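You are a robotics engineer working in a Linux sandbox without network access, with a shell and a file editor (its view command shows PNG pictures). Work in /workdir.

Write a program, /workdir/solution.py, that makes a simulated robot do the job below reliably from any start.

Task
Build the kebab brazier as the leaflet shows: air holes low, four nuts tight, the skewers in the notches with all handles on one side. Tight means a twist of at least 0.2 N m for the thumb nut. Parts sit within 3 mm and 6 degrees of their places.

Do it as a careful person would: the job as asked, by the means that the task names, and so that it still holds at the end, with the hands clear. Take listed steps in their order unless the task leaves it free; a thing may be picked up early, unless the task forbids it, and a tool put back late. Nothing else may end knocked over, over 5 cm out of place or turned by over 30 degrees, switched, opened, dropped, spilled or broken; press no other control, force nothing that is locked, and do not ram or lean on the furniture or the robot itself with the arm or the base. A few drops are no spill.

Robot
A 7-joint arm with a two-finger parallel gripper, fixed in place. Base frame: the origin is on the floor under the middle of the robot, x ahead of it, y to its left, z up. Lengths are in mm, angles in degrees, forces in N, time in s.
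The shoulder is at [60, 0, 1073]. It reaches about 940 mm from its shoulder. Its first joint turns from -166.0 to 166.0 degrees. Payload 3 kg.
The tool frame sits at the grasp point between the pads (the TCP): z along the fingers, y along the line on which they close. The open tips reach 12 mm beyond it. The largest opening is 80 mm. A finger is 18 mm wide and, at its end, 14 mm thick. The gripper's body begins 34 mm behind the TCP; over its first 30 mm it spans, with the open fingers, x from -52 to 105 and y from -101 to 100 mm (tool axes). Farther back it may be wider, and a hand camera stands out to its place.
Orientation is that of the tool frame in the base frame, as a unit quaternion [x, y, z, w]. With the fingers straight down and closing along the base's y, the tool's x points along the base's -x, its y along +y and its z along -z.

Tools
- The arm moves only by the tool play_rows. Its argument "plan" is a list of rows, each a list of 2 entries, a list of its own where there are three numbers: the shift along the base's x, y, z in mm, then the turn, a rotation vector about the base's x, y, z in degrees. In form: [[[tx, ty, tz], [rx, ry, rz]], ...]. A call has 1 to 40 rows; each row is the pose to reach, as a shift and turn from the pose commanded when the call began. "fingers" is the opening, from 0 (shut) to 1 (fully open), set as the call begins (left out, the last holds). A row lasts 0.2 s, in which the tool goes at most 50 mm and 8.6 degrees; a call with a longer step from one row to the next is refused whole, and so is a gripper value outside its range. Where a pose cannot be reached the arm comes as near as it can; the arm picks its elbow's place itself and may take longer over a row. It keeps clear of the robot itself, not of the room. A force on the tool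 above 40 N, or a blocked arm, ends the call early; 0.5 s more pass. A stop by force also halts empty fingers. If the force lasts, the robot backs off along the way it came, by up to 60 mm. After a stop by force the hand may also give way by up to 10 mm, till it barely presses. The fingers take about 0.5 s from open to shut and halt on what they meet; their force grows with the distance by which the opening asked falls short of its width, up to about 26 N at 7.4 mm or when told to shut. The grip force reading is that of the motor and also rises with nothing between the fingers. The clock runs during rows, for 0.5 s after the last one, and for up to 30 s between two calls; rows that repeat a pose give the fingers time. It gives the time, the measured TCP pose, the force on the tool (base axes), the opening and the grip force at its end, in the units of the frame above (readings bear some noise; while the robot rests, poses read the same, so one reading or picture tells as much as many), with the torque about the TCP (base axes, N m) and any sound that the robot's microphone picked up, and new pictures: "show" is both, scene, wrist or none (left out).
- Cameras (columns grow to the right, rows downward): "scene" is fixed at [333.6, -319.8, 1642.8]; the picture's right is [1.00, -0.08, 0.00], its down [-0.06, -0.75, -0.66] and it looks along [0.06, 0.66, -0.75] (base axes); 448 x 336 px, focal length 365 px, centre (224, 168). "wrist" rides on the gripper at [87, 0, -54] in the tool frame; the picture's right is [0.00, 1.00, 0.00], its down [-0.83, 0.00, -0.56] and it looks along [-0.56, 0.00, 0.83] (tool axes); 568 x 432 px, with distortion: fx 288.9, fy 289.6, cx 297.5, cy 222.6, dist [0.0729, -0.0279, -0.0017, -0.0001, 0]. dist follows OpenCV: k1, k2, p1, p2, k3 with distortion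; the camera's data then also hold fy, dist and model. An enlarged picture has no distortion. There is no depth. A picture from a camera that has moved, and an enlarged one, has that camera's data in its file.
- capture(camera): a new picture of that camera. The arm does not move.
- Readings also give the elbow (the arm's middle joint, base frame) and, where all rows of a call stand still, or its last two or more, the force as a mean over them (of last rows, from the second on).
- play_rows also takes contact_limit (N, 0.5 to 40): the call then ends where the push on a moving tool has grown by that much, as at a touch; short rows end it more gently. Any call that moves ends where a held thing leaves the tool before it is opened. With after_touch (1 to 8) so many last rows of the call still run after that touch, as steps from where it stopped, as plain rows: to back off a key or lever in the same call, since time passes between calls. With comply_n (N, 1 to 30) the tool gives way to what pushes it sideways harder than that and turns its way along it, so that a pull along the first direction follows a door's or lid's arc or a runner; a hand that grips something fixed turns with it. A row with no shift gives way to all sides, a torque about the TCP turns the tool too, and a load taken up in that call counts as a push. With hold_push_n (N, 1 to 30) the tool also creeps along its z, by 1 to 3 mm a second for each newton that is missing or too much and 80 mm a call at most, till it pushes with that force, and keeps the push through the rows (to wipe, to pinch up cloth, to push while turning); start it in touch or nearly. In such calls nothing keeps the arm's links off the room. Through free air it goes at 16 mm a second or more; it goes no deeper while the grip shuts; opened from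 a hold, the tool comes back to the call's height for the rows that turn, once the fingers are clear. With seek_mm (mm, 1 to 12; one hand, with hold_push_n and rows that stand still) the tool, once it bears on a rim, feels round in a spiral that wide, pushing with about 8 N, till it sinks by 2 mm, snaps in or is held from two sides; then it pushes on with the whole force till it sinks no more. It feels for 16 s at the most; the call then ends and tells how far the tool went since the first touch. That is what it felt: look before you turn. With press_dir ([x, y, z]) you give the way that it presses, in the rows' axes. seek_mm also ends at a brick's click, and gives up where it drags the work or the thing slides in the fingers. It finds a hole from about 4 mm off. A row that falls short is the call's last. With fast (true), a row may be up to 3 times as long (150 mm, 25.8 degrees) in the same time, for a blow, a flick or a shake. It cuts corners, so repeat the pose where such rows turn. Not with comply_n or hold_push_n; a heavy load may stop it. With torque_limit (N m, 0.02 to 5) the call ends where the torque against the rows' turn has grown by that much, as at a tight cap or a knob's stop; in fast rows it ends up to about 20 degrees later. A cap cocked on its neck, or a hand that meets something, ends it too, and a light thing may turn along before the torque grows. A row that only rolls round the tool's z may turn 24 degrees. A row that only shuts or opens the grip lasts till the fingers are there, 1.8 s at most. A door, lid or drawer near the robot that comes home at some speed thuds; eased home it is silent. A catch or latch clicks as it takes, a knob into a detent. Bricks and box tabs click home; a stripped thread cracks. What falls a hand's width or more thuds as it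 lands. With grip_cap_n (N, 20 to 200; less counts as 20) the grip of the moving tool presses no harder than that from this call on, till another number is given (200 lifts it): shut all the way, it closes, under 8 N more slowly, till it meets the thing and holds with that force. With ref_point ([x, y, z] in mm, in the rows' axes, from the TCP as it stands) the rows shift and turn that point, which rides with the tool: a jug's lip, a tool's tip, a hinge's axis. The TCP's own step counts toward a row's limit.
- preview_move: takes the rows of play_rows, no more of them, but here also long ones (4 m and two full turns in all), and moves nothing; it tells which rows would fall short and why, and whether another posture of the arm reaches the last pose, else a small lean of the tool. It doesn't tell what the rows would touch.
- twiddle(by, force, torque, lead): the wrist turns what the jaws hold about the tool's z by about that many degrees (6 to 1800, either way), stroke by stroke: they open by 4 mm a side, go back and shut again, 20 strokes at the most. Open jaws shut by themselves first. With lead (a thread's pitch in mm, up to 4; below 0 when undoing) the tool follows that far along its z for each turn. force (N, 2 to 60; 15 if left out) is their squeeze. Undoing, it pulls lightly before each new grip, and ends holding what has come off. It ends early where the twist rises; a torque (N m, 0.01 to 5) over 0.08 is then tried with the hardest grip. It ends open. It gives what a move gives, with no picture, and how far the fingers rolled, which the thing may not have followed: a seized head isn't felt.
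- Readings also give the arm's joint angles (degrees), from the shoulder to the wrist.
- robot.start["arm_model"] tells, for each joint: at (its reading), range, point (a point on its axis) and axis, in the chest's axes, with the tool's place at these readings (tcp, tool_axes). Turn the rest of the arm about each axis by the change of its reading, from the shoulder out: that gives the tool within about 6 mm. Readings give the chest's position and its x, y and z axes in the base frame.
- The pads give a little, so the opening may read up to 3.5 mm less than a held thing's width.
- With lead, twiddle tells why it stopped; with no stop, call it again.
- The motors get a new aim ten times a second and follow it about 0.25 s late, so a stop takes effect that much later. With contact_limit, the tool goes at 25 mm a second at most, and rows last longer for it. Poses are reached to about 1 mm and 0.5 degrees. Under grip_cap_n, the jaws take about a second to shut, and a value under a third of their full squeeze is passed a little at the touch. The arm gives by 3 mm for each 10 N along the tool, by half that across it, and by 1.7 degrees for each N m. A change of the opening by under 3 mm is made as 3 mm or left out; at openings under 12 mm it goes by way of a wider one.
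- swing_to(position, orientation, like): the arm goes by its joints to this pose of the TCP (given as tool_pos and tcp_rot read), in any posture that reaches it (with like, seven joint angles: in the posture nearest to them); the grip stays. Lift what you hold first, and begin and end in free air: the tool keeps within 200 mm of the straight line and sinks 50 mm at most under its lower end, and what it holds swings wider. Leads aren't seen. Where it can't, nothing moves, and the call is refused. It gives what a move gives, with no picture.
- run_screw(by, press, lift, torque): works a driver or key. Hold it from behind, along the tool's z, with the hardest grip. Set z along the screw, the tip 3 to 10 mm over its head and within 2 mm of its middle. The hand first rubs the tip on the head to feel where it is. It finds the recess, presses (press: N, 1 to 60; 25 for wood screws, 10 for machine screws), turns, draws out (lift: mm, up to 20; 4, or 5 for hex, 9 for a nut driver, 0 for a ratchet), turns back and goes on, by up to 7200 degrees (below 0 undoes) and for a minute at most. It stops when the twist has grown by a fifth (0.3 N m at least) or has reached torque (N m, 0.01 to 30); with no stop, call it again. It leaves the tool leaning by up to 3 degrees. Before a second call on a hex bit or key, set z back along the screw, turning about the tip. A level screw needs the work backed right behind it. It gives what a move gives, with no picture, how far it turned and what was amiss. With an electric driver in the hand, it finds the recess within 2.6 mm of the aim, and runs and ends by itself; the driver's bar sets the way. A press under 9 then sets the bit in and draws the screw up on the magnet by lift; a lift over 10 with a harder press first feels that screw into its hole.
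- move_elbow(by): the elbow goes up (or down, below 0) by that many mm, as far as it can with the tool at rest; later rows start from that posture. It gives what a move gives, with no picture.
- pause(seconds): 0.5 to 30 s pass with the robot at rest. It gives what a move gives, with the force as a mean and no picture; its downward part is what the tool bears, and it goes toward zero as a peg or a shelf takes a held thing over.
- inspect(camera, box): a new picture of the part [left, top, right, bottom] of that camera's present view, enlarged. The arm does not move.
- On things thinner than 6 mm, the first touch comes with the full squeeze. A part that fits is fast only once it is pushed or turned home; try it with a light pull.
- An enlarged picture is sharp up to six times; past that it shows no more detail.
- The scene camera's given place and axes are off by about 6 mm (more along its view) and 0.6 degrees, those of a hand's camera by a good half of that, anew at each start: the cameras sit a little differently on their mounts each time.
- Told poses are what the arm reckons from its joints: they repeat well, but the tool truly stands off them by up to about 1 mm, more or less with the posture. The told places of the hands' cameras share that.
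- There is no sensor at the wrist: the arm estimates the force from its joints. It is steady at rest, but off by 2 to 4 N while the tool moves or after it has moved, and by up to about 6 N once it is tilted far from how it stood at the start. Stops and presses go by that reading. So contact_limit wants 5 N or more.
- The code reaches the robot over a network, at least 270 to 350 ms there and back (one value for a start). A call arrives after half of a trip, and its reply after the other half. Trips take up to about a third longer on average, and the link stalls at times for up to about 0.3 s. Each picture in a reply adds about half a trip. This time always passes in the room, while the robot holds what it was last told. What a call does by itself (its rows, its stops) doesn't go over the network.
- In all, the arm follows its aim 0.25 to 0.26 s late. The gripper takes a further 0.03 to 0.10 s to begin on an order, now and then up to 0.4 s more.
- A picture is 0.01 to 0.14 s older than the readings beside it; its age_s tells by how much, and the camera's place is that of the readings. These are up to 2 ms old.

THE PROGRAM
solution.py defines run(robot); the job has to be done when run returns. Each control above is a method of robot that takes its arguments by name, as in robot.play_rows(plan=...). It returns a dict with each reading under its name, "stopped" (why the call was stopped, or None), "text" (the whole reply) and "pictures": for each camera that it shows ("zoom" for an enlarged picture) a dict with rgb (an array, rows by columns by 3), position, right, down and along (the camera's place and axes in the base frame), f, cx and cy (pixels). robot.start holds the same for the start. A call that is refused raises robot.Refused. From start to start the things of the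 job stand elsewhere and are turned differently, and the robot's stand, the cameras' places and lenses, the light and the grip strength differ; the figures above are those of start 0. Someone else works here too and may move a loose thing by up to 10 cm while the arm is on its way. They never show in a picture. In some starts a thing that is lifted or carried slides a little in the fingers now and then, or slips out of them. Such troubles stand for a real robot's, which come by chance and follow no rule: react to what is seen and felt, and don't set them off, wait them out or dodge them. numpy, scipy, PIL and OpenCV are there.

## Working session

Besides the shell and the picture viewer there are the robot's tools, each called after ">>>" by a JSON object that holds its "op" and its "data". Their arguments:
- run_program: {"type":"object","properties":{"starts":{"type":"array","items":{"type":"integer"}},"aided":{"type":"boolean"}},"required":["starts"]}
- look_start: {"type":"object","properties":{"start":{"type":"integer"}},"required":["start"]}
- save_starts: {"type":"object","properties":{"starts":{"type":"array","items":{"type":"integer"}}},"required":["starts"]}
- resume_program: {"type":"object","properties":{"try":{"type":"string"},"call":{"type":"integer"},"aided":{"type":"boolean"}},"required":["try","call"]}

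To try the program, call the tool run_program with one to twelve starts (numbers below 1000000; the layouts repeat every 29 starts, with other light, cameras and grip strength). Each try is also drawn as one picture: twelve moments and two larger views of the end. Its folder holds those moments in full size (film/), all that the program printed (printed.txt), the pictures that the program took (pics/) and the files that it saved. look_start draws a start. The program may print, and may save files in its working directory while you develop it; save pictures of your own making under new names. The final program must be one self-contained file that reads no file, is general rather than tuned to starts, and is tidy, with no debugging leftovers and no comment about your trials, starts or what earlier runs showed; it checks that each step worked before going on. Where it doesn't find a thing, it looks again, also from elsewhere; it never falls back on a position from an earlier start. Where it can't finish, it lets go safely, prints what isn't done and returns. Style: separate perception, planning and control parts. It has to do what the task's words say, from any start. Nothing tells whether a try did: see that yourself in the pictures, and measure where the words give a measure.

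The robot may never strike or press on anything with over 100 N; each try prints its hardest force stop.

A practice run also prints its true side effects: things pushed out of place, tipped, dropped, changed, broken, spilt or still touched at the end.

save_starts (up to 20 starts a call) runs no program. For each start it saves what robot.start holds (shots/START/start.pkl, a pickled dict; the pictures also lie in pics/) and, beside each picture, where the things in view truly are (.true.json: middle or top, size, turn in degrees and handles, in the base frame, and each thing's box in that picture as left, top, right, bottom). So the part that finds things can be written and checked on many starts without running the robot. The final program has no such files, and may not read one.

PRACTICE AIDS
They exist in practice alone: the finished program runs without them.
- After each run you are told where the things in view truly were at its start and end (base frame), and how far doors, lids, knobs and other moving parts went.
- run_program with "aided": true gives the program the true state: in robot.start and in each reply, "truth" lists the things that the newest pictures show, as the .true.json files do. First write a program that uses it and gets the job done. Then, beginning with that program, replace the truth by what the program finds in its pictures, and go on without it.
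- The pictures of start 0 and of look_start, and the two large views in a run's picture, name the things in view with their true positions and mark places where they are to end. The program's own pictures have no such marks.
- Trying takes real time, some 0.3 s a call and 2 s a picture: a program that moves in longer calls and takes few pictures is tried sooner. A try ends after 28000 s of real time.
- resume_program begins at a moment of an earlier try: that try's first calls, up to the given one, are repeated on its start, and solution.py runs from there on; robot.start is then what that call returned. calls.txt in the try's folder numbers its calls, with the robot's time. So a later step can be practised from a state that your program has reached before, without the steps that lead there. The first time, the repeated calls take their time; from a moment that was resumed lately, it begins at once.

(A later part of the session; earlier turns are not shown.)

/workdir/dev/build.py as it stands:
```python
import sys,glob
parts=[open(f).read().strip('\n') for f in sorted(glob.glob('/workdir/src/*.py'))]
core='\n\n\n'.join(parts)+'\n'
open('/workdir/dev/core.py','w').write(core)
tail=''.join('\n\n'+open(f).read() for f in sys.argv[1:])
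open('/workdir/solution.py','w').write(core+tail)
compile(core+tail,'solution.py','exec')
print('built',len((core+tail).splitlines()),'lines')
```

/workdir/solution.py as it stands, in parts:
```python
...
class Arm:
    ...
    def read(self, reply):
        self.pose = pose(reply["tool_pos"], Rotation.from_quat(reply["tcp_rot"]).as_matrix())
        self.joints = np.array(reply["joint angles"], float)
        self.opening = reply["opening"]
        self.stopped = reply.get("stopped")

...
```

```bash
cd /workdir; cp -r src tmp/src_ctx11_start; cat src/80_handler.py src/90_builder.py
```

```text
# ----------------------------------------------------------------------------
# Control: taking things and setting them down
# ----------------------------------------------------------------------------

class Handler:
    """Carries out plans, and keeps the scene up to date as it does."""

    HOVER = ROD_TOP + 9
    LOW_HOVER = 25.0
    SEEN = 0.35
    SEEN_AGAIN = {GRATE: 0.8, RAIL: 0.8, SKEWER: 0.6}
    SEATED = 4.5
    HANGING = 3.2
    ASTRAY = 2.5
    OFFSETS = [(0, 0), (0, 0), (0, 1.6), (0, -1.6), (2, 0), (-2, 0)]
    SLOT_OFFSETS = [(0, across) for across in (0, 0, 1.4, -1.4, 2.8, -2.8, 4.2, -4.2)]
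    TWISTS = (0.3, 0.3, 0.3, 0.3, 0.25, 0.22)

    def __init__(self, arm, eye, planner):
        self.arm = arm
        self.eye = eye
        self.planner = planner
        self.scene = planner.scene
        self.held = None
        self.in_hand = np.eye(4)

    @property
    def load(self):
        return NOTHING if self.held is None else self.held.kind.solid.at(self.in_hand)

    def check_hold(self):
        if self.held is not None:
            self.held.pose = self.arm.pose @ self.in_hand
            if self.arm.opening < 1.0:
                thing, self.held = self.held, None
                thing.fallen = True
                raise Setback(f"the {thing.kind.name} slipped out", thing)

    def slide(self, tool, speed=120.0, **options):
        self.arm.slide(tool, speed, **options)
        self.check_hold()

    def rise(self):
        if self.planner.aloft(self.arm.aim, self.load)[2, 3] > self.arm.aim[2, 3] + 1:
            if self.held is None and not is_under(self.arm.aim, backed(self.arm.aim, APPROACH)):
                self.slide(backed(self.arm.aim, APPROACH), 60)
            self.slide(self.planner.aloft(self.arm.aim, self.load))

    def travel(self, tool):
        for stop in self.planner.route(self.arm.joints, tool, self.load, self.arm.opening):
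            self.arm.swing(stop)
            self.check_hold()
            if self.arm.stopped:
                raise Setback("the arm was stopped on its way")

    def carry(self, tool):
        """Take the held thing to a pose: low over the table, or else by the arm's joints."""
        way = self.planner.low_way(self.arm.joints, tool, self.load, self.arm.opening)
        if way is not None:
            self.slide(shift(z=way[0][2, 3] - self.arm.aim[2, 3]) @ self.arm.aim)
            self.arm.trace(way[1:] + way[-1:])
            self.check_hold()
        if way is None or self.arm.stopped or np.abs(self.arm.joints - self.arm.kinematics.solve(tool)).max() > 35:
            self.rise()
            self.travel(self.planner.aloft(tool, self.load))
        self.slide(tool)

    def sight(self, thing, search, before=None):
        """Update a thing's pose from a new picture; gives how well it shows. It should show about as well as before."""
        view = self.eye.look()
        if thing.carrier is self.scene.rack:
            self.watch_carrier(thing.carrier, view)
        fit = track_standing(self.scene, thing, [view], search)
        if fit.support < self.SEEN or fit.count < 15:
            raise Setback(f"the {thing.kind.name} is not where it was", thing)
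        self.scene.move(thing, fit.pose)
        if before is not None and thing.kind in self.SEEN_AGAIN and (
                fit.support < before * self.SEEN_AGAIN[thing.kind] or end_support(self.scene, thing, view) < self.SEEN):
            raise Setback(f"the {thing.kind.name} seems to have been moved", thing)
        return fit.support

    def reach(self, plan):
        """Bring the open fingers round a thing; gives the pose that they are to have there."""
        thing, grip = plan.thing, plan.grip
        on_thing = inverse(thing.pose) @ plan.pick.tool
        self.travel(self.planner.aloft(backed(plan.pick.tool, APPROACH), thing.kind.solid.at(inverse(grip.tool))))
        support = self.sight(thing, 7)
        self.slide(backed(thing.pose @ on_thing, APPROACH), opening=plan.pick.opening)
        self.sight(thing, 3, None if thing.failed_grips else support)
        tool = plan.pick.tool if plan.action is TIGHTEN else thing.pose @ on_thing
        self.slide(backed(tool, APPROACH - 10))
        self.slide(backed(tool, -grip.sink), 40, contact_limit=8)
        if distance(self.arm.pose, tool) > 4:
            raise Setback(f"the hand did not get round the {thing.kind.name}", thing)
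        if self.arm.stopped and not grip.sink:
            self.slide(backed(self.arm.aim, 1.5))
        return tool

    def grasp(self, plan):
        tool, width = self.reach(plan), plan.grip.width
        if plan.grip.sink:
            self.arm.pinch()
        else:
            self.arm.set_opening(0)
        if not max(0.6 * width - 0.5, width - 6) < self.arm.opening < width + 2.5:
            self.slide(backed(self.arm.aim, plan.grip.sink))
            self.arm.set_opening(plan.pick.opening)
            raise Setback(f"the fingers did not close on the {plan.thing.kind.name}", plan.thing)
        miss = transform(inverse(self.arm.pose), tool[:3, 3])
        self.in_hand = shift(miss[0], 0, miss[2]) @ inverse(plan.grip.tool)

    def lift(self, thing):
        self.scene.things.remove(thing)
        self.held, thing.carrier, thing.stand = thing, None, thing.pose
        self.slide(shift(z=22) @ self.arm.aim, 40)

    def view_load(self):
        kind, corners = self.held.kind, np.vstack(self.load.corners())
        if kind in (GRATE, RAIL) or self.arm.opening > 40:
            return self.eye.look()
        return self.eye.look_closely(transform(self.arm.pose, corners[corners[:, 0] > -15] if kind in PLATES else corners))

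    def watch_load(self):
        """Take note of how the held thing lies between the pads; gives by how many degrees it has swung."""
        if self.held.kind is SKEWER:
            return 0.0
        fit = track_held(self.scene, self.held, self.view_load(), self.arm.pose)
        if fit.support < 0.55 or fit.count < 15:
            return 0.0
        before, self.in_hand = self.in_hand, inverse(self.arm.pose) @ fit.pose
        self.check_hold()
        return rotation_between(before, self.in_hand)[1]

    def watch_carrier(self, carrier, view):
        """Where the base or the rack seems to stand from here."""
        track, sure = (track_base, 0.75) if carrier is self.scene.base else (track_holder, 0.6)
        fit = track(self.scene, carrier, [view], carrier.pose, self.load.at(self.arm.pose))
        if fit.tried > 60 and fit.support < 0.2:
            raise Setback(f"the {carrier.kind.name} is not where it was", carrier)
        if fit.count < 40 or fit.support < sure:
            return carrier.pose
        if distance(fit.pose, carrier.pose) > 1.8 or angle(fit.pose, carrier.pose) > 0.6:
            self.scene.move(carrier, fit.pose)
        return fit.pose

    def hoisted(self, tool, level):
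        """The pose straight over or under another in which the load's lowest point is at a level."""
        return shift(z=level - lowest(self.load.at(tool))) @ tool

    def hover(self, place, offset, level):
        """Hold the thing over a place, moved along and across it; gives the tool's pose down there."""
        tool = place @ inverse(self.in_hand)
        tool = pose(offset[0] * np.cross(UP, place[:3, 1]) + offset[1] * place[:3, 1]) @ tool
        self.slide(self.hoisted(tool, level))
        return tool

    def lower(self, tool, push):
        """Go down till the held thing meets something; gives how far over the goal that was."""
        self.slide(shift(z=-2.5) @ tool, 30, contact_limit=push)
        return self.arm.pose[2, 3] - tool[2, 3]

    def enter(self, tool):
        """Start a plate into its posts; tells whether it went. An end that catches only swings it, too lightly to be felt."""
        inside = shift(z=WALL - 7) @ tool
        if self.lower(inside, 6) > 0 and self.lower(inside, 11) > 2:
            return False
        return not has_swung(self.held, self.view_load(), self.arm.pose)

    def urge(self, tool, reach):
        """Go on from a touch short of a seat, feeling about on a rod's tip; tells whether the thing got there."""
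        for _ in range(3):
            start = self.arm.pose[2, 3]
            if self.held.kind in (POST, RAIL, NUT) and self.held.pose[2, 3] > self.scene.table + ROD_SHOULDER - 4:
                self.arm.feel(3)
                self.check_hold()
            else:
                self.lower(tool, 11)
            if self.arm.pose[2, 3] - tool[2, 3] < reach or self.arm.pose[2, 3] > start - 2:
                break
        return self.arm.pose[2, 3] - tool[2, 3] < reach

    def insert(self, place, carrier):
        """Lower the held thing to a place, trying round it for the way in."""
        kind, seating, along = self.held.kind, carrier is self.scene.base, 0.0
        reach = self.SEATED + (5.5 if kind in PLATES or seating and kind is NUT else 0)
        level = self.scene.table + self.HOVER if carrier else lowest(kind.solid.at(place)) + self.LOW_HOVER
        for attempt, offset in enumerate(np.array(self.OFFSETS if seating else self.SLOT_OFFSETS if carrier else [(0, 0)])):
            tool = self.hover(place, offset + (along, 0), level)
            swing = self.watch_load()
            if attempt and seating and kind in PLATES and abs(swing) > 2.5:
                along = -np.sign(swing * tool[:3, 1] @ place[:3, 1])
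            tool = self.hover(place, offset + (along, 0), level)
            if not (seating and kind in PLATES) or self.enter(tool):
                if self.lower(tool, 6) < reach or seating and self.urge(tool, reach):
                    return
            self.slide(self.hoisted(self.arm.aim, level))
        raise Setback(f"the {kind.name} does not go in", *filter(None, [carrier]))

    def deliver(self, hold, carrier):
        thing, place = self.held, hold.frame
        self.carry(self.planner.aloft(hold.tool, self.load) if carrier else shift(z=self.LOW_HOVER) @ hold.tool)
        if carrier is not None:
            on_carrier, view = inverse(carrier.pose) @ place, self.eye.look()
            place = self.watch_carrier(carrier, view) @ on_carrier
            if thing.kind in PLATES and carrier is self.scene.base:
                place = track_slots(self.scene, place, view, self.load.at(self.arm.pose))
        self.insert(place, carrier)
        self.release(hold.opening)
        thing.pose = pose(thing.pose[:3, 3], place[:3, :3]) if thing.kind is NUT else place
        thing.carrier = carrier

    def release(self, opening):
        self.scene.things.append(self.held)
        self.held = None
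        self.arm.set_opening(opening)

    def let_go(self):
        """Set the held thing down on whatever lies under it."""
        self.lower(self.hoisted(self.arm.aim, self.scene.table), 8)
        self.release(self.arm.opening + 12)

    def put_down(self):
        """Be rid of the held thing: where it came from, else wherever there is room."""
        self.rise()
        self.watch_load()
        for hold, carrier in islice(self.planner.refuges(self.held, inverse(self.in_hand)), 3):
            try:
                self.deliver(hold, carrier)
                return
            except Setback as setback:
                self.scene.doubt(*setback.suspects)
                if self.held is None:
                    raise
        self.let_go()

    def inspect(self, thing):
        """Check that a thing has stayed where it was let go of. If one on a rod has not, the base has moved."""
        search = 6 if thing.kind is SKEWER or thing.carrier is self.scene.rack else 4
        fit = track_standing(self.scene, thing, [self.eye.look()], search)
        if fit.support < self.SEEN:
            raise Setback(f"the {thing.kind.name} did not stay in place", thing)
        if thing.carrier is not self.scene.base:
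            thing.pose = fit.pose
        elif distance(fit.pose, thing.pose) > self.ASTRAY:
            self.scene.doubt(self.scene.base)
            if thing.kind in (GRATE, SKEWER):
                thing.pose, thing.carrier = fit.pose, None
                raise Setback(f"the {thing.kind.name} lies off its place")

    def press_home(self, rail):
        """Press on a rail toward each end, since one may hang on the shoulder of its rod; tells whether both are down."""
        over, gaps = shift(z=22) @ self.arm.aim, []
        self.slide(over)
        self.arm.set_opening(0)
        for x in both(1.5 * NOTCH_PITCH):
            ready = pose(x * rail.pose[:3, 0]) @ over
            tool = shift(z=rail.pose[2, 3] + RAIL.size[2] - lowest(finger_solid(0).at(ready))) @ ready
            self.slide(ready)
            if self.lower(tool, 8) > self.HANGING:
                self.arm.feel(3)
            gaps.append(self.arm.pose[2, 3] - tool[2, 3])
            self.slide(ready)
        return max(gaps) < self.HANGING

    def transfer(self, plan):
        thing = plan.thing
        self.grasp(plan)
        self.lift(thing)
        self.deliver(plan.place, plan.outcome.carrier)
        if plan.action is SEAT and thing.kind is RAIL and not self.press_home(thing):
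            thing.carrier = None
            raise Setback("a rail does not lie flat")
        self.rise()
        if plan.action is TURN:
            thing.pose = plan.outcome.pose
            self.scene.doubt(thing)
        else:
            thing.fallen = False
            self.inspect(thing)

    def tow(self, plan):
        self.grasp(plan)
        start = self.arm.pose
        self.slide(pose((plan.place.tool - plan.pick.tool)[:3, 3]) @ self.arm.aim, 20, contact_limit=20)
        self.scene.move(self.scene.rack, pose((self.arm.pose - start)[:3, 3] * (1, 1, 0)) @ self.scene.rack.pose)
        self.scene.doubt(self.scene.rack)
        self.arm.set_opening(plan.place.opening)
        self.rise()

    def tighten(self, plan):
        """Screw a nut down till the twist rises; last with less twist, in case the jaws slip before that."""
        nut = plan.thing
        self.reach(plan)
        seat = min((self.scene.base.pose @ each for each in SEATS[NUT]), key=lambda each: distance(each, nut.pose))
        lowest_grip, idle = (seat @ plan.grip.tool)[2, 3] + 1, False
        for index, twist in enumerate(self.TWISTS):
            self.arm.twiddle(by=1800, lead=1, torque=twist)
            nut.tight = "torque" in (self.arm.stopped or "")
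            idle = index > 0 and self.arm.pose[2, 3] > lowest_grip + NUT_TRAVEL - 2
            if nut.tight or idle:
                break
            self.slide(downward((*plan.pick.tool[:2, 3], max(self.arm.pose[2, 3], lowest_grip)), yaw_of(self.arm.pose)), 40)
        self.rise()
        if idle and not nut.tight:
            nut.carrier = None
            raise Setback("a nut does not catch on its thread")
        nut.pose = seat
        if not nut.tight:
            raise Setback("a nut does not come tight", nut)
        self.inspect(nut)

    def carry_out(self, plan):
        try:
            {TOW: self.tow, TIGHTEN: self.tighten}.get(plan.action, self.transfer)(plan)
        except Setback:
            plan.thing.failed_grips.append(plan.grip)
            raise
# ----------------------------------------------------------------------------
# The job
# ----------------------------------------------------------------------------

class Builder:
    """Works through the leaflet's steps, and looks into whatever goes wrong."""

    PATIENCE = 12
    REPEATS = 4
    MOST_MOVES = 40

    def __init__(self, robot):
        self.arm = Arm(robot)
        self.eye = Eye(robot, self.arm)
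        self.surveyor = Surveyor(robot, self.arm, self.eye)
        self.scene = self.surveyor.survey()
        self.planner = Planner(self.arm.kinematics, self.scene)
        self.handler = Handler(self.arm, self.eye, self.planner)

    def look_from(self, tools):
        views = []
        for tool in tools:
            tool = max(tool, self.planner.aloft(tool), key=lambda each: each[2, 3])
            with suppress(NoWay):
                self.handler.travel(tool)
                if self.arm.opening < Arm.FULL_OPENING - 2:
                    self.arm.set_opening(Arm.FULL_OPENING)
                views.append(self.eye.look())
        return views

    def look_round(self, place):
        azimuth = self.arm.kinematics.azimuth(place)
        centre = np.r_[place[:2], self.scene.table] - max(self.arm.kinematics.radius(place) - 720, 0) * heading(azimuth)
        return self.look_from(downward(centre + (0, 0, 240) + 20 * heading(azimuth + yaw), azimuth + yaw, 14)
                              for yaw in (345, 270, 180, 95))

    def look_into(self, suspect):
        """Find a thing anew: where it was, else anywhere on the table."""
        review(self.scene, self.look_round(suspect.centre), suspect)
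        if self.scene.lost:
            centre = self.scene.base.pose[:3, 3]
            views = self.look_from(self.surveyor.station_poses(MAIN_STATIONS + SPARE_STATIONS, centre))
            for thing in seek_lost(self.scene, views, centre, 750):
                review(self.scene, self.look_round(thing.centre), thing)

    def clear_hand(self):
        if self.handler.held is not None:
            self.scene.doubt(self.handler.held)
            self.handler.put_down()
        self.handler.rise()

    def advance(self, step):
        """Make one move toward the end of a step."""
        self.clear_hand()
        while self.scene.doubtful:
            self.look_into(self.scene.doubtful[0])
            del self.scene.doubtful[0]
        if self.planner.is_open(step):
            plan = self.planner.next_move(step)
            if plan is None:
                raise Setback(f"no {step.name} can be taken", *self.scene.loose(step), *self.scene.lost)
            self.handler.carry_out(plan)

    def do_step(self, step):
        reasons = []
        for _ in range(self.MOST_MOVES):
            if not self.scene.doubtful and not self.planner.is_open(step):
                return
            try:
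                self.advance(step)
            except Setback as setback:
                self.scene.doubt(*setback.suspects)
                reasons.append(str(setback))
                if len(reasons) > self.PATIENCE or reasons.count(reasons[-1]) > self.REPEATS:
                    raise
        raise Setback(f"the {step.name}s take too many moves")

    def check_work(self):
        """Look at the finished brazier from all sides; tells whether its top is still as it was put."""
        views = self.look_round(self.scene.base.centre)
        follow_carrier(self.scene, self.scene.base, views)
        for thing in self.scene.of_kind(NUT, SKEWER):
            fit = track_standing(self.scene, thing, views, 5)
            if fit.support < Handler.SEEN:
                self.scene.doubt(thing)
            elif thing.kind is SKEWER and distance(fit.pose, thing.pose) > TOLERANCE:
                thing.pose, thing.carrier = fit.pose, None
        return not self.scene.doubtful and not self.scene.loose(SKEWER)

    def build(self):
        for _ in range(3):
            for step in STEPS:
                self.do_step(step)
            if self.check_work():
                return
        raise Setback("the finished brazier does not look right")

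    def withdraw(self):
        """Set down what is held and take the hand away from the work."""
        with suppress(Setback):
            self.clear_hand()
        with suppress(Setback):
            if self.handler.held is not None:
                self.handler.let_go()
            self.handler.rise()

    def undone(self):
        places = [f"{len(self.scene.vacant(kind))} {kind.name}(s) not in place" for kind in STEPS if self.scene.vacant(kind)]
        return places + ["a nut not tight" for _ in self.planner.slack_nuts()]


def run(robot):
    try:
        builder = Builder(robot)
    except Setback as setback:
        print(f"Nothing is built: {setback}.")
        return
    try:
        builder.build()
    except Setback as setback:
        builder.withdraw()
        print(f"Not done: {setback}.", *builder.undone(), sep="\n")
```

```bash
cd /workdir; cat dev/tail_log.py dev/tail_notight.py; cat src/70_arm.py
```

```text
import pickle, time, traceback, sys
LOG=open('out.txt','w'); REC=dict(shots=[],events=[]); G={}
np.set_printoptions(suppress=True,precision=1,linewidth=220)
def P(*a): print('%4.0f'%G.get('clock',0),*a,file=LOG,flush=True)
NAMES={'post':'corner post','rail':'notched rail','grate':'coal grate','skewer':'short skewer','long plate':'long plate','short plate':'short plate','nut':'thumb nut'}
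def terr(kind,frame):
    T=[t for t in G.get('truth') or [] if t['name']==NAMES.get(kind.name)]
    if not T: return ''
    c=transform(frame,kind.middle); t=min(T,key=lambda t:np.linalg.norm(c-t['centre']))
    return 'ERR %s yaw %.1f tilt %.0f/%s'%(c-t['centre'],wrap(yaw_of(frame)-t['yaw']-(90 if kind is SKEWER else 0),360/kind.folds),tilt_of(frame),t.get('tilt'))
def six(a,b):
    d=inverse(a)@b; return np.r_[d[:3,3],rotation_between(np.eye(4),d)]
class Spy:
    def __init__(s,r): s.r=r; s.start=r.start; s.Refused=r.Refused; s.n=0
    def __getattr__(s,name):
        f=getattr(s.r,name)
        def call(**k):
            s.n+=1; rep=f(**k); G['clock']=rep.get('clock',G.get('clock',0)); G['n']=s.n; G['rep']=rep
            if name in('capture','inspect'): G['truth']=rep.get('truth')
            if name=='twiddle': P('  twiddle',k,'rolled',rep.get('fingers rolled'),'z %.1f'%(rep['tool_pos'][2]-740),rep['stopped'])
            elif rep.get('stopped') and 'contact_limit' not in k: P('  STOP',name,rep['stopped'],np.array(rep['tool_pos']))
            if 'thud' in rep['text'] or 'crack' in rep['text']: P('  SOUND',[l for l in rep['text'].split('\n') if 'thud' in l or 'crack' in l])
            return rep
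        return call
def wrapm(cls,name,before=None,after=None):
    f=getattr(cls,name) if isinstance(cls,type) else globals()[name]
    def g(*a,**k):
        if before: before(*a,**k)
        r=f(*a,**k)
        if after: after(r,*a,**k)
        return r
    if isinstance(cls,type): setattr(cls,name,g)
    else: globals()[name]=g
def snap(sc): return [(t.kind.name,t.pose.copy(),t.carrier and t.carrier.kind.name) for t in sc.things]
def ev(what,thing,fit,sc=None,**k): REC['events'].append(dict(what=what,shot=len(REC['shots'])-1,kind=thing.kind.name,guess=thing.pose.copy(),fit=tuple(fit),scene=sc and snap(sc),**k))
def pitch(t): return round(np.degrees(np.arctan2(t[2,0],-t[2,2])))
def pd(p): return 'w%d x%d p%d r%d>p%d r%d t%d'%(p.grip.width,p.grip.tool[0,3],pitch(p.pick.tool),roll_of(p.pick.tool),pitch(p.place.tool),roll_of(p.place.tool),tilt_of(p.place.frame))
def state(sc,eye):
    T=sc.things+sc.lost
    return dict(things=snap(sc),lost=[(t.kind.name,t.pose,None) for t in sc.lost],extra=[dict(fallen=t.fallen,tight=t.tight,home=t.home) for t in T],ground=sc.ground,table=sc.table,corr=eye.correction,bal=eye.balance,mount=eye.mount)
def on_shot(r,eye,*a):
    G['eye']=eye; REC['shots'].append(dict(n=G['n'],pic={k:v for k,v in r.picture.items() if k!='rgb'},tool=r.tool,opening=r.opening,truth=G.get('truth')))
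def on_plan(h,p):
    pickle.dump(state(h.scene,h.eye),open('state%d.pkl'%G['n'],'wb'))
    Bi=inverse(h.scene.base.pose); G['Bi']=Bi
    P('PLAN #%d'%G['n'],p.action,p.thing.kind.name,transform(Bi,p.thing.pose[:3,3]).round(),'->',transform(Bi,p.place.frame[:3,3]).round(),pd(p),'cost %.0f'%p.cost,'open',p.pick.opening,p.place.opening)
def on_look(b,t):
    st=state(b.scene,b.eye); st['suspect']=(t.kind.name,t.pose,t.fallen,b.scene.things.index(t) if t in b.scene.things else None); pickle.dump(st,open('state%d.pkl'%G['n'],'wb'))
def on_review(sc,views,t):
    REC.setdefault('reviews',[]).append(dict(shots=[s['n'] for s in REC['shots'][-len(views):]],scene=snap(sc),lost=[(x.kind.name,x.pose) for x in sc.lost],suspect=(t.kind.name,t.pose.copy(),sc.things.index(t) if t in sc.things else None),ground=sc.ground)); G['quiet']=True; P('REVIEW #%d'%G['n'],t.kind.name)
def on_settle(r,sc,t,frame,views):
    G['truth']=[x for s in REC['shots'][-len(views):] for x in s['truth'] or []]
    P('  FOUND',t.kind.name,transform(inverse(sc.base.pose),t.centre).round(),'tilt %.0f'%tilt_of(t.pose),t.carrier and t.carrier.kind.name,terr(t.kind,t.pose))
wrapm(Eye,'shoot',after=on_shot)
wrapm(Handler,'carry_out',before=on_plan)
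wrapm(None,'track_standing',after=lambda r,sc,t,v,s,held=None:(ev('standing',t,r,sc,held=held and (held.frames,held.halves)),P('  chk' if G.get('quiet') else '  see #%d'%G['n'],t.kind.name,'%d/%d'%r[1:],six(t.pose,r.pose)[[0,1,3,5]],terr(t.kind,r.pose))))
for _n in('track_base','track_holder'): wrapm(None,_n,after=lambda r,sc,c,v,g,held=NOTHING,asides=():(ev('base',c,r,sc,held=(held.frames,held.halves)),P('  '+c.kind.name,'#%d'%G['n'],'%d/%d'%r[1:],six(c.pose,r.pose)[[0,1,5]])))
wrapm(None,'review',before=on_review,after=lambda r,sc,v,t:(G.update(quiet=False),sc.lost and P('  LOST',[x.kind.name for x in sc.lost],[(x['centre'],x.get('tilt')) for s in REC['shots'][-len(v):][:1] for x in s['truth'] or [] if x['name']==NAMES[sc.lost[0].kind.name]])))
wrapm(None,'settle',after=on_settle)
wrapm(None,'seek_fallen',after=lambda r,sc,k,*a:P('  seek',k.name,'%d/%d'%r[1:]))
wrapm(Builder,'look_into',before=on_look)
wrapm(None,'track_held',after=lambda r,sc,t,v,tool,*a:(ev('held',t,r),P('  held #%d'%G['n'],'%d/%d'%r[1:],six(tool,r.pose@inverse(t.pose)@tool),terr(t.kind,r.pose))))
wrapm(Handler,'inspect',before=lambda h,t:P('  inspect',terr(t.kind,t.pose)))
wrapm(Handler,'lower',after=lambda r,h,tool,push:P('  lower',push,'gap %.1f'%r,'F',np.array(G['rep']['wrist_force']),'o',h.arm.opening,(h.arm.stopped or '')[:30]))
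wrapm(Arm,'feel',after=lambda r,a,w:P('  feel',G['rep'].get('the tool went since the first touch'),(a.stopped or '')[17:70]))
wrapm(Handler,'grasp',after=lambda r,h,p:P('  grasped',h.arm.opening))
_adv=Builder.advance
def _advance(b,step):
    try: _adv(b,step)
    except Setback as s:
        P('SETBACK #%d'%G['n'],s,[transform(inverse(b.scene.base.pose),t.centre).round() for t in s.suspects[:2]]); raise
Builder.advance=_advance
wrapm(Handler,'put_down',before=lambda h:P('PUTDOWN #%d'%G['n'],h.held.kind.name))
wrapm(Handler,'let_go',before=lambda h:P('LETGO #%d'%G['n'],h.held.kind.name))
wrapm(None,'has_swung',after=lambda r,*a:r and P('  swung'))
def final_report(sc,T):
    Bi=inverse(sc.base.pose); out=[]
    for kind in STEPS:
        for t in T or []:
            if t['name']==NAMES[kind.name]:
                c=transform(Bi,t['centre']); e=min((c-transform(s,kind.middle) for s in SEATS[kind]),key=np.linalg.norm); out.append('%s %.1f t%s'%(kind.name[:5],np.linalg.norm(e),t.get('tilt')))
    P('FINAL',out)
plain_run=run
def run(robot):
    t0=time.process_time()
    try: plain_run(Spy(robot))
    except Exception: P(traceback.format_exc()); raise
    finally:
        P('END cpu %.0f'%(time.process_time()-t0))
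        if 'eye' in G: REC.update(corr=G['eye'].correction,bal=G['eye'].balance)
        REC['start']={k:v for k,v in robot.start.items()}; pickle.dump(REC,open('rec.pkl','wb'))
def _tighten(self,plan): plan.thing.tight=True
Handler.tighten=_tighten
# ----------------------------------------------------------------------------
# Control: the arm and the gripper
# ----------------------------------------------------------------------------

class Arm:
    """Moves to absolute poses and keeps the latest readings."""

    FULL_OPENING = 80.0
    ROW_TIME = 0.2
    MOST_ROWS = 40

    def __init__(self, robot):
        self.robot = robot
        self.kinematics = Kinematics(robot.start)
        self.read(robot.start)
        self.aim = self.pose.copy()

    def read(self, reply):
        self.pose = pose(reply["tool_pos"], Rotation.from_quat(reply["tcp_rot"]).as_matrix())
        self.joints = np.array(reply["joint angles"], float)
        self.opening = reply["opening"]
        self.stopped = reply.get("stopped")

    def order(self, control, aim, **arguments):
        try:
            self.read(control(**arguments))
        except self.robot.Refused as refusal:
            raise Setback(f"the robot refused a move: {refusal}") from refusal
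        self.aim = self.pose.copy() if self.stopped or aim is None else aim.copy()

    def swing(self, tool):
        """Go by the joints to a pose; row by row along the same way if the robot finds none."""
        joints = self.kinematics.solve(tool)
        try:
            self.order(self.robot.swing_to, tool, position=tool[:3, 3].tolist(), like=joints.tolist(),
                       orientation=Rotation.from_matrix(tool[:3, :3]).as_quat().tolist())
        except Setback:
            self.trace(self.kinematics.way(self.joints, joints, 2.5)[1:] + [tool])
        if not self.stopped:
            self.order(self.robot.pause, tool, seconds=0.5)

    def play(self, poses, opening=None, **options):
        if opening is not None:
            options["fingers"] = float(np.clip(opening / self.FULL_OPENING, 0, 1))
        plan = [[(row[:3, 3] - self.aim[:3, 3]).tolist(), rotation_between(self.aim, row).tolist()] for row in poses]
        self.order(self.robot.play_rows, poses[-1], plan=plan, **options)

    def trace(self, poses):
        for first in range(0, len(poses), self.MOST_ROWS):
            self.play(poses[first:first + self.MOST_ROWS])
            if self.stopped:
                break

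    def slide(self, tool, speed=120.0, **options):
        """Go straight to a pose, easing in and out."""
        rows = max(distance(self.aim, tool) / (speed * self.ROW_TIME), angle(self.aim, tool) / 5.0, 1.0)
        rows = min(int(np.ceil(rows)), self.MOST_ROWS - 1)
        shares = 0.5 - 0.5 * np.cos(np.pi * np.arange(1, rows + 1) / rows)
        self.play([blend(self.aim, tool, share) for share in shares] + [tool], **options)

    def set_opening(self, width):
        """A stop by force halts the fingers too, so they are told again."""
        for _ in range(3):
            self.play([self.aim] * 4, opening=width)
            if not self.stopped:
                break

    def feel(self, width):
        """Bear down on a rim and feel round for the way in."""
        self.play([self.aim] * 3, hold_push_n=8, seek_mm=width, press_dir=[0, 0, -1])
        self.aim = self.pose.copy()

    def pinch(self):
        """Shut the fingers with their tips pressed on what lies under them."""
        for opening, rows in ((None, 3), (0, 7)):
            self.play([self.aim] * rows, opening, hold_push_n=6, press_dir=[0, 0, -1])
            self.aim = self.pose.copy()

    def twiddle(self, **arguments):
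        self.order(self.robot.twiddle, None, **arguments)


class Eye:
    """The camera on the hand."""

    def __init__(self, robot, arm):
        self.robot = robot
        self.arm = arm
        self.lens = View(robot.start["pictures"]["wrist"])
        self.mount = inverse(arm.pose) @ self.lens.told
        self.correction = np.eye(4)
        self.balance = np.ones(3)

    def shoot(self, part=None):
        """A picture, or an enlarged part of it, placed by the tool's own reading."""
        if part is None:
            picture = self.robot.capture(camera="wrist")["pictures"]["wrist"]
        else:
            picture = self.robot.inspect(camera="wrist", box=part)["pictures"]["zoom"]
        return Shot(dict(picture, position=(self.arm.pose @ self.mount)[:3, 3]), self.arm.pose, self.arm.opening)

    def view(self, shot):
        return View(shot.picture, self.correction, self.balance, finger_solid(shot.opening).at(shot.tool))

    def look(self):
        return self.view(self.shoot())

    def look_closely(self, points, margin=40):
        """A view that is enlarged round some points."""
        whole = self.lens.size
        pixels = self.lens.pixels(transform(inverse(self.arm.pose @ self.mount @ self.correction), points))
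        pixels = np.clip(pixels, margin, whole - margin)
        share = np.max((np.ptp(pixels, axis=0) + 2 * margin) / whole)
        if share > 0.85:
            return self.look()
        first = np.clip((pixels.min(0) + pixels.max(0) - whole * share) / 2, 0, whole * (1 - share))
        return self.view(self.shoot(np.r_[first, first + whole * share].astype(int).tolist()))
```

```bash
cd /workdir; python3 dev/build.py dev/tail_log.py && python3 -c "import ast;ast.parse(open('solution.py').read())" && tail -5 solution.py
```

```text
built 2743 lines
    except Exception: P(traceback.format_exc()); raise
    finally:
        P('END cpu %.0f'%(time.process_time()-t0))
        if 'eye' in G: REC.update(corr=G['eye'].correction,bal=G['eye'].balance)
        REC['start']={k:v for k,v in robot.start.items()}; pickle.dump(REC,open('rec.pkl','wb'))
```

>>> {"op": "run_program", "data": {"starts": [71,76,89,73,91,92,93,94], "aided": true}}

```text
start 71: the program ran to its end; ended at 652 s after 341 calls; force stops 0; side effects: none; picture: runs/041_start71/film.png
truly, at the start (base frame, mm): corner post middle [347.0, 424.0, 771.0], turned -71.0 degrees; corner post middle [522.0, 368.0, 771.0], turned 55.0 degrees; corner post middle [410.0, 486.0, 771.0], turned -42.0 degrees; corner post middle [356.0, 521.0, 771.0], turned 4.0 degrees; long plate middle [409.0, 716.0, 775.0], turned -45.0 degrees; short plate middle [334.0, 732.0, 775.0], turned -45.0 degrees; notched rail middle [139.0, 574.0, 749.0], turned -44.0 degrees; long plate middle [439.0, 745.0, 775.0], turned -45.0 degrees; short plate middle [424.0, 641.0, 775.0], turned -45.0 degrees; notched rail middle [186.0, 630.0, 749.0], turned -48.0 degrees; coal grate middle [280.0, 650.0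, 766.0], turned -44.0 degrees; short skewer middle [701.0, 362.0, 764.0], turned -47.0 degrees; short skewer middle [891.0, 146.0, 746.0], turned -50.0 degrees; short skewer middle [761.0, 298.0, 764.0], turned -47.0 degrees; short skewer middle [791.0, 265.0, 764.0], turned -47.0 degrees; short skewer middle [829.0, 156.0, 746.0], turned 134.0 degrees
truly, at the end (base frame, mm): corner post middle [437.0, 529.0, 789.0], turned -135.0 degrees; corner post middle [678.0, 444.0, 789.0], turned 46.0 degrees; corner post middle [600.0, 366.0, 789.0], turned 45.0 degrees; corner post middle [515.0, 607.0, 789.0], turned 135.0 degrees; long plate middle [519.0, 447.0, 788.0], turned -45.0 degrees; short plate middle [476.0, 569.0, 788.0], turned -135.0 degrees; notched rail middle [139.0, 574.0, 749.0], turned -44.0 degrees; long plate middle [597.0, 525.0, 788.0], turned -45.0 degrees; short plate middle [640.0, 405.0, 788.0], turned -135.0 degrees; notched rail middle [186.0, 630.0, 749.0], turned -48.0 degrees; coal grate middle [558.0, 486.0, 784.0], turned -45.0 degrees; short skewer middle [701.0, 362.0, 764.0], turned -47.0 degrees; short skewer middle [891.0, 146.0, 746.0], turned -50.0 degrees; short skewer middle [761.0, 298.0, 764.0], turned -47.0 degrees; short skewer middle [791.0, 265.0, 764.0], turned -47.0 degrees; short skewer middle [829.0, 156.0, 746.0], turned 134.0 degrees
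Not done: the fingers did not close on the rail.
2 rail(s) not in place
4 nut(s) not in place
5 skewer(s) not in place

start 76: the program ran to its end; ended at 1778 s after 653 calls; force stops 0; side effects: none; picture: runs/041_start76/film.png
truly, at the start (base frame, mm): corner post middle [475.0, 769.0, 771.0], turned 8.0 degrees; corner post middle [620.0, 626.0, 771.0], turned 62.0 degrees; corner post middle [421.0, 583.0, 771.0], turned -104.0 degrees; corner post middle [505.0, 266.0, 771.0], turned 51.0 degrees; long plate middle [361.0, 746.0, 775.0], turned -45.0 degrees; short plate middle [286.0, 762.0, 775.0], turned -45.0 degrees; notched rail middle [168.0, 545.0, 749.0], turned -46.0 degrees; long plate middle [391.0, 775.0, 775.0], turned -45.0 degrees; short plate middle [376.0, 671.0, 775.0], turned -45.0 degrees; notched rail middle [214.0, 608.0, 749.0], turned -45.0 degrees; coal grate middle [275.0, 648.0, 766.0], turned -44.0 degrees; short skewer middle [706.0, 373.0, 764.0], turned -56.0 degrees; short skewer middle [730.0, 337.0, 764.0], turned -56.0 degrees; short skewer middle [755.0, 300.0, 764.0], turned -56.0 degrees; short skewer middle [780.0, 264.0, 764.0], turned -56.0 degrees; short skewer middle [803.0, 130.0, 746.0], turned -86.0 degrees
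truly, at the end (base frame, mm): corner post middle [514.0, 607.0, 789.0], turned -45.0 degrees; corner post middle [678.0, 445.0, 789.0], turned 135.0 degrees; corner post middle [436.0, 529.0, 789.0], turned -44.0 degrees; corner post middle [600.0, 367.0, 789.0], turned 45.0 degrees; long plate middle [518.0, 448.0, 788.0], turned -45.0 degrees; short plate middle [475.0, 568.0, 788.0], turned 45.0 degrees; notched rail middle [519.0, 447.0, 829.0], turned -45.0 degrees; long plate middle [596.0, 526.0, 788.0], turned -45.0 degrees; short plate middle [639.0, 406.0, 788.0], turned -135.0 degrees; notched rail middle [596.0, 526.0, 829.0], turned -45.0 degrees; coal grate middle [558.0, 488.0, 784.0], turned -45.0 degrees; short skewer middle [514.0, 498.0, 829.0], turned -45.0 degrees; short skewer middle [488.0, 525.0, 829.0], turned -45.0 degrees; short skewer middle [541.0, 471.0, 829.0], turned -45.0 degrees; short skewer middle [594.0, 416.0, 829.0], turned -45.0 degrees; short skewer middle [568.0, 444.0, 829.0], turned -45.0 degrees

start 89: the program ran to its end; ended at 1724 s after 618 calls; force stops 0; side effects: none; picture: runs/041_start89/film.png
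truly, at the start (base frame, mm): corner post middle [446.0, 274.0, 771.0], turned -31.0 degrees; corner post middle [420.0, 316.0, 771.0], turned 107.0 degrees; corner post middle [413.0, 217.0, 771.0], turned -41.0 degrees; corner post middle [339.0, 395.0, 771.0], turned 25.0 degrees; long plate middle [339.0, 664.0, 775.0], turned -43.0 degrees; short plate middle [264.0, 677.0, 775.0], turned -43.0 degrees; notched rail middle [128.0, 460.0, 749.0], turned -53.0 degrees; long plate middle [368.0, 694.0, 775.0], turned -43.0 degrees; short plate middle [357.0, 589.0, 775.0], turned -43.0 degrees; notched rail middle [177.0, 498.0, 749.0], turned -45.0 degrees; coal grate middle [275.0, 541.0, 766.0], turned -52.0 degrees; short skewer middle [793.0, -17.0, 746.0], turned 126.0 degrees; short skewer middle [671.0, 216.0, 746.0], turned -19.0 degrees; short skewer middle [793.0, 204.0, 764.0], turned -50.0 degrees; short skewer middle [821.0, 170.0, 764.0], turned -50.0 degrees; short skewer middle [849.0, 136.0, 764.0], turned -50.0 degrees
truly, at the end (base frame, mm): corner post middle [643.0, 338.0, 789.0], turned 45.0 degrees; corner post middle [565.0, 261.0, 789.0], turned -46.0 degrees; corner post middle [402.0, 423.0, 789.0], turned 46.0 degrees; corner post middle [480.0, 501.0, 789.0], turned -135.0 degrees; long plate middle [484.0, 342.0, 788.0], turned -45.0 degrees; short plate middle [441.0, 462.0, 788.0], turned 45.0 degrees; notched rail middle [483.0, 342.0, 829.0], turned -45.0 degrees; long plate middle [561.0, 419.0, 788.0], turned -45.0 degrees; short plate middle [604.0, 300.0, 788.0], turned -135.0 degrees; notched rail middle [562.0, 419.0, 829.0], turned -45.0 degrees; coal grate middle [522.0, 381.0, 784.0], turned -45.0 degrees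; short skewer middle [560.0, 311.0, 829.0], turned -45.0 degrees; short skewer middle [453.0, 419.0, 829.0], turned -45.0 degrees; short skewer middle [479.0, 391.0, 829.0], turned -45.0 degrees; short skewer middle [507.0, 365.0, 829.0], turned -45.0 degrees; short skewer middle [534.0, 338.0, 829.0], turned -45.0 degrees

start 73: the program ran to its end; ended at 1735 s after 635 calls; force stops 0; side effects: none; picture: runs/041_start73/film.png
truly, at the start (base frame, mm): corner post middle [666.0, 585.0, 771.0], turned 39.0 degrees; corner post middle [652.0, 539.0, 771.0], turned 25.0 degrees; corner post middle [504.0, 367.0, 771.0], turned 0.0 degrees; corner post middle [495.0, 281.0, 771.0], turned 128.0 degrees; long plate middle [409.0, 735.0, 775.0], turned -22.0 degrees; short plate middle [334.0, 720.0, 775.0], turned -22.0 degrees; notched rail middle [180.0, 546.0, 749.0], turned -37.0 degrees; long plate middle [425.0, 774.0, 775.0], turned -22.0 degrees; short plate middle [452.0, 672.0, 775.0], turned -22.0 degrees; notched rail middle [229.0, 577.0, 749.0], turned -44.0 degrees; coal grate middle [253.0, 663.0, 766.0], turned -44.0 degrees; short skewer middle [678.0, 354.0, 764.0], turned -42.0 degrees; short skewer middle [711.0, 325.0, 764.0], turned -42.0 degrees; short skewer middle [744.0, 296.0, 764.0], turned -42.0 degrees; short skewer middle [777.0, 266.0, 764.0], turned -42.0 degrees; short skewer middle [856.0, 99.0, 746.0], turned -67.0 degrees
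truly, at the end (base frame, mm): corner post middle [678.0, 445.0, 789.0], turned 136.0 degrees; corner post middle [436.0, 529.0, 789.0], turned -135.0 degrees; corner post middle [514.0, 607.0, 789.0], turned 45.0 degrees; corner post middle [600.0, 367.0, 789.0], turned 135.0 degrees; long plate middle [518.0, 448.0, 788.0], turned 135.0 degrees; short plate middle [476.0, 568.0, 788.0], turned -134.0 degrees; notched rail middle [518.0, 446.0, 829.0], turned -45.0 degrees; long plate middle [595.0, 527.0, 788.0], turned 136.0 degrees; short plate middle [639.0, 407.0, 788.0], turned 45.0 degrees; notched rail middle [596.0, 525.0, 829.0], turned -45.0 degrees; coal grate middle [556.0, 487.0, 784.0], turned -44.0 degrees; short skewer middle [541.0, 470.0, 829.0], turned -45.0 degrees; short skewer middle [568.0, 444.0, 829.0], turned -45.0 degrees; short skewer middle [488.0, 525.0, 829.0], turned -45.0 degrees; short skewer middle [514.0, 498.0, 829.0], turned -45.0 degrees; short skewer middle [595.0, 417.0, 829.0], turned -45.0 degrees

start 91: the program ran to its end; ended at 1746 s after 625 calls; force stops 0; side effects: none; picture: runs/041_start91/film.png
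truly, at the start (base frame, mm): corner post middle [493.0, 163.0, 771.0], turned -16.0 degrees; corner post middle [317.0, 389.0, 771.0], turned 57.0 degrees; corner post middle [406.0, 327.0, 771.0], turned 2.0 degrees; corner post middle [545.0, 532.0, 771.0], turned -85.0 degrees; long plate middle [352.0, 668.0, 775.0], turned -60.0 degrees; short plate middle [284.0, 702.0, 775.0], turned -60.0 degrees; notched rail middle [110.0, 457.0, 749.0], turned 134.0 degrees; long plate middle [389.0, 688.0, 775.0], turned -60.0 degrees; short plate middle [348.0, 591.0, 775.0], turned -60.0 degrees; notched rail middle [158.0, 496.0, 749.0], turned -53.0 degrees; coal grate middle [205.0, 578.0, 766.0], turned 136.0 degrees; short skewer middle [682.0, 280.0, 764.0], turned -30.0 degrees; short skewer middle [720.0, 258.0, 764.0], turned -30.0 degrees; short skewer middle [812.0, 58.0, 746.0], turned -47.0 degrees; short skewer middle [733.0, 144.0, 760.0], turned -47.0 degrees; short skewer middle [834.0, 191.0, 764.0], turned -30.0 degrees
truly, at the end (base frame, mm): corner post middle [564.0, 260.0, 789.0], turned -45.0 degrees; corner post middle [402.0, 423.0, 789.0], turned 45.0 degrees; corner post middle [642.0, 338.0, 789.0], turned -45.0 degrees; corner post middle [479.0, 501.0, 789.0], turned -45.0 degrees; long plate middle [483.0, 341.0, 788.0], turned -45.0 degrees; short plate middle [441.0, 463.0, 788.0], turned -135.0 degrees; notched rail middle [481.0, 341.0, 829.0], turned 135.0 degrees; long plate middle [561.0, 420.0, 788.0], turned -45.0 degrees; short plate middle [604.0, 299.0, 788.0], turned -135.0 degrees; notched rail middle [561.0, 419.0, 829.0], turned -45.0 degrees; coal grate middle [522.0, 381.0, 784.0], turned 135.0 degrees;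 short skewer middle [559.0, 311.0, 829.0], turned -45.0 degrees; short skewer middle [452.0, 419.0, 829.0], turned -45.0 degrees; short skewer middle [534.0, 339.0, 829.0], turned -45.0 degrees; short skewer middle [480.0, 392.0, 829.0], turned -45.0 degrees; short skewer middle [505.0, 364.0, 829.0], turned -45.0 degrees

start 92: the program ran to its end; ended at 1700 s after 588 calls; force stops 1, the hardest at 40 N; side effects: none; picture: runs/041_start92/film.png
truly, at the start (base frame, mm): corner post middle [319.0, 316.0, 771.0], turned 151.0 degrees; corner post middle [497.0, 580.0, 771.0], turned 99.0 degrees; corner post middle [586.0, 288.0, 771.0], turned 129.0 degrees; corner post middle [592.0, 483.0, 771.0], turned -68.0 degrees; long plate middle [309.0, 712.0, 775.0], turned -59.0 degrees; short plate middle [240.0, 745.0, 775.0], turned -59.0 degrees; notched rail middle [90.0, 496.0, 749.0], turned -44.0 degrees; long plate middle [345.0, 733.0, 775.0], turned -59.0 degrees; short plate middle [306.0, 635.0, 775.0], turned -59.0 degrees; notched rail middle [177.0, 480.0, 749.0], turned -45.0 degrees; coal grate middle [191.0, 629.0, 766.0], turned -46.0 degrees; short skewer middle [664.0, 264.0, 764.0], turned -34.0 degrees; short skewer middle [513.0, 71.0, 746.0], turned -149.0 degrees; short skewer middle [738.0, 259.0, 764.0], turned 130.0 degrees; short skewer middle [773.0, 190.0, 764.0], turned -34.0 degrees; short skewer middle [855.0, 133.0, 746.0], turned 116.0 degrees
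truly, at the end (base frame, mm): corner post middle [529.0, 296.0, 789.0], turned -134.0 degrees; corner post middle [444.0, 536.0, 789.0], turned 136.0 degrees; corner post middle [607.0, 373.0, 789.0], turned 135.0 degrees; corner post middle [366.0, 458.0, 789.0], turned -135.0 degrees; long plate middle [448.0, 377.0, 788.0], turned -45.0 degrees; short plate middle [406.0, 497.0, 788.0], turned -135.0 degrees; notched rail middle [448.0, 376.0, 829.0], turned -45.0 degrees; long plate middle [525.0, 454.0, 788.0], turned -45.0 degrees; short plate middle [568.0, 335.0, 788.0], turned -135.0 degrees; notched rail middle [525.0, 455.0, 829.0], turned -45.0 degrees; coal grate middle [486.0, 416.0, 784.0], turned -45.0 degrees; short skewer middle [471.0, 400.0, 829.0], turned -45.0 degrees; short skewer middle [498.0, 373.0, 829.0], turned -45.0 degrees; short skewer middle [444.0, 427.0, 829.0], turned -45.0 degrees; short skewer middle [418.0, 454.0, 829.0], turned -45.0 degrees; short skewer middle [524.0, 346.0, 829.0], turned -45.0 degrees

start 93: the program ran to its end; ended at 1684 s after 588 calls; force stops 0; side effects: none; picture: runs/041_start93/film.png
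truly, at the start (base frame, mm): corner post middle [582.0, 588.0, 771.0], turned 54.0 degrees; corner post middle [222.0, 389.0, 771.0], turned -36.0 degrees; corner post middle [642.0, 504.0, 771.0], turned -119.0 degrees; corner post middle [672.0, 453.0, 771.0], turned 128.0 degrees; long plate middle [414.0, 648.0, 775.0], turned -45.0 degrees; short plate middle [339.0, 664.0, 775.0], turned -45.0 degrees; notched rail middle [216.0, 449.0, 749.0], turned -45.0 degrees; long plate middle [444.0, 677.0, 775.0], turned -45.0 degrees; short plate middle [429.0, 573.0, 775.0], turned -45.0 degrees; notched rail middle [296.0, 432.0, 749.0], turned -47.0 degrees; coal grate middle [314.0, 550.0, 766.0], turned 130.0 degrees; short skewer middle [723.0, 198.0, 764.0], turned -42.0 degrees; short skewer middle [697.0, 241.0, 746.0], turned -40.0 degrees; short skewer middle [789.0, 140.0, 764.0], turned -42.0 degrees; short skewer middle [821.0, 110.0, 764.0], turned -42.0 degrees; short skewer middle [872.0, 12.0, 746.0], turned 144.0 degrees
truly, at the end (base frame, mm): corner post middle [551.0, 501.0, 789.0], turned -135.0 degrees; corner post middle [472.0, 423.0, 789.0], turned 43.0 degrees; corner post middle [713.0, 338.0, 789.0], turned 45.0 degrees; corner post middle [635.0, 260.0, 789.0], turned -135.0 degrees; long plate middle [553.0, 342.0, 788.0], turned -45.0 degrees; short plate middle [512.0, 461.0, 788.0], turned 45.0 degrees; notched rail middle [554.0, 342.0, 829.0], turned -45.0 degrees; long plate middle [632.0, 420.0, 788.0], turned -45.0 degrees; short plate middle [674.0, 300.0, 788.0], turned -135.0 degrees; notched rail middle [631.0, 420.0, 829.0], turned -45.0 degrees; coal grate middle [593.0, 381.0, 784.0], turned 135.0 degrees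; short skewer middle [523.0, 419.0, 829.0], turned -45.0 degrees; short skewer middle [604.0, 339.0, 829.0], turned -45.0 degrees; short skewer middle [549.0, 392.0, 829.0], turned -45.0 degrees; short skewer middle [577.0, 365.0, 829.0], turned -45.0 degrees; short skewer middle [629.0, 310.0, 829.0], turned -45.0 degrees

start 94: the program ran to its end; ended at 1633 s after 566 calls; force stops 0; side effects: none; picture: runs/041_start94/film.png
truly, at the start (base frame, mm): corner post middle [122.0, 743.0, 771.0], turned -62.0 degrees; corner post middle [444.0, 221.0, 771.0], turned 30.0 degrees; corner post middle [409.0, 351.0, 771.0], turned -118.0 degrees; corner post middle [490.0, 254.0, 771.0], turned 102.0 degrees; long plate middle [371.0, 701.0, 775.0], turned -55.0 degrees; short plate middle [300.0, 729.0, 775.0], turned -55.0 degrees; notched rail middle [102.0, 535.0, 749.0], turned 138.0 degrees; long plate middle [405.0, 725.0, 775.0], turned -55.0 degrees; short plate middle [374.0, 625.0, 775.0], turned -55.0 degrees; notched rail middle [164.0, 565.0, 749.0], turned -49.0 degrees; coal grate middle [253.0, 611.0, 766.0], turned -42.0 degrees; short skewer middle [719.0, 312.0, 764.0], turned -52.0 degrees; short skewer middle [865.0, 128.0, 746.0], turned -41.0 degrees; short skewer middle [774.0, 243.0, 764.0], turned -52.0 degrees; short skewer middle [803.0, 308.0, 766.0], turned 127.0 degrees; short skewer middle [844.0, 221.0, 764.0], turned 122.0 degrees
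truly, at the end (base frame, mm): corner post middle [565.0, 331.0, 789.0], turned -135.0 degrees; corner post middle [642.0, 409.0, 789.0], turned -44.0 degrees; corner post middle [480.0, 571.0, 789.0], turned -45.0 degrees; corner post middle [401.0, 494.0, 789.0], turned 45.0 degrees; long plate middle [484.0, 412.0, 788.0], turned -45.0 degrees; short plate middle [440.0, 533.0, 788.0], turned 45.0 degrees; notched rail middle [482.0, 413.0, 829.0], turned 135.0 degrees; long plate middle [561.0, 489.0, 788.0], turned -45.0 degrees; short plate middle [604.0, 369.0, 788.0], turned -135.0 degrees; notched rail middle [560.0, 490.0, 829.0], turned -45.0 degrees; coal grate middle [522.0, 451.0, 784.0], turned -45.0 degrees; short skewer middle [479.0, 462.0, 829.0], turned -45.0 degrees; short skewer middle [506.0, 435.0, 829.0], turned -45.0 degrees; short skewer middle [452.0, 489.0, 829.0], turned -45.0 degrees; short skewer middle [533.0, 408.0, 829.0], turned -45.0 degrees; short skewer middle [558.0, 379.0, 829.0], turned -45.0 degrees
```

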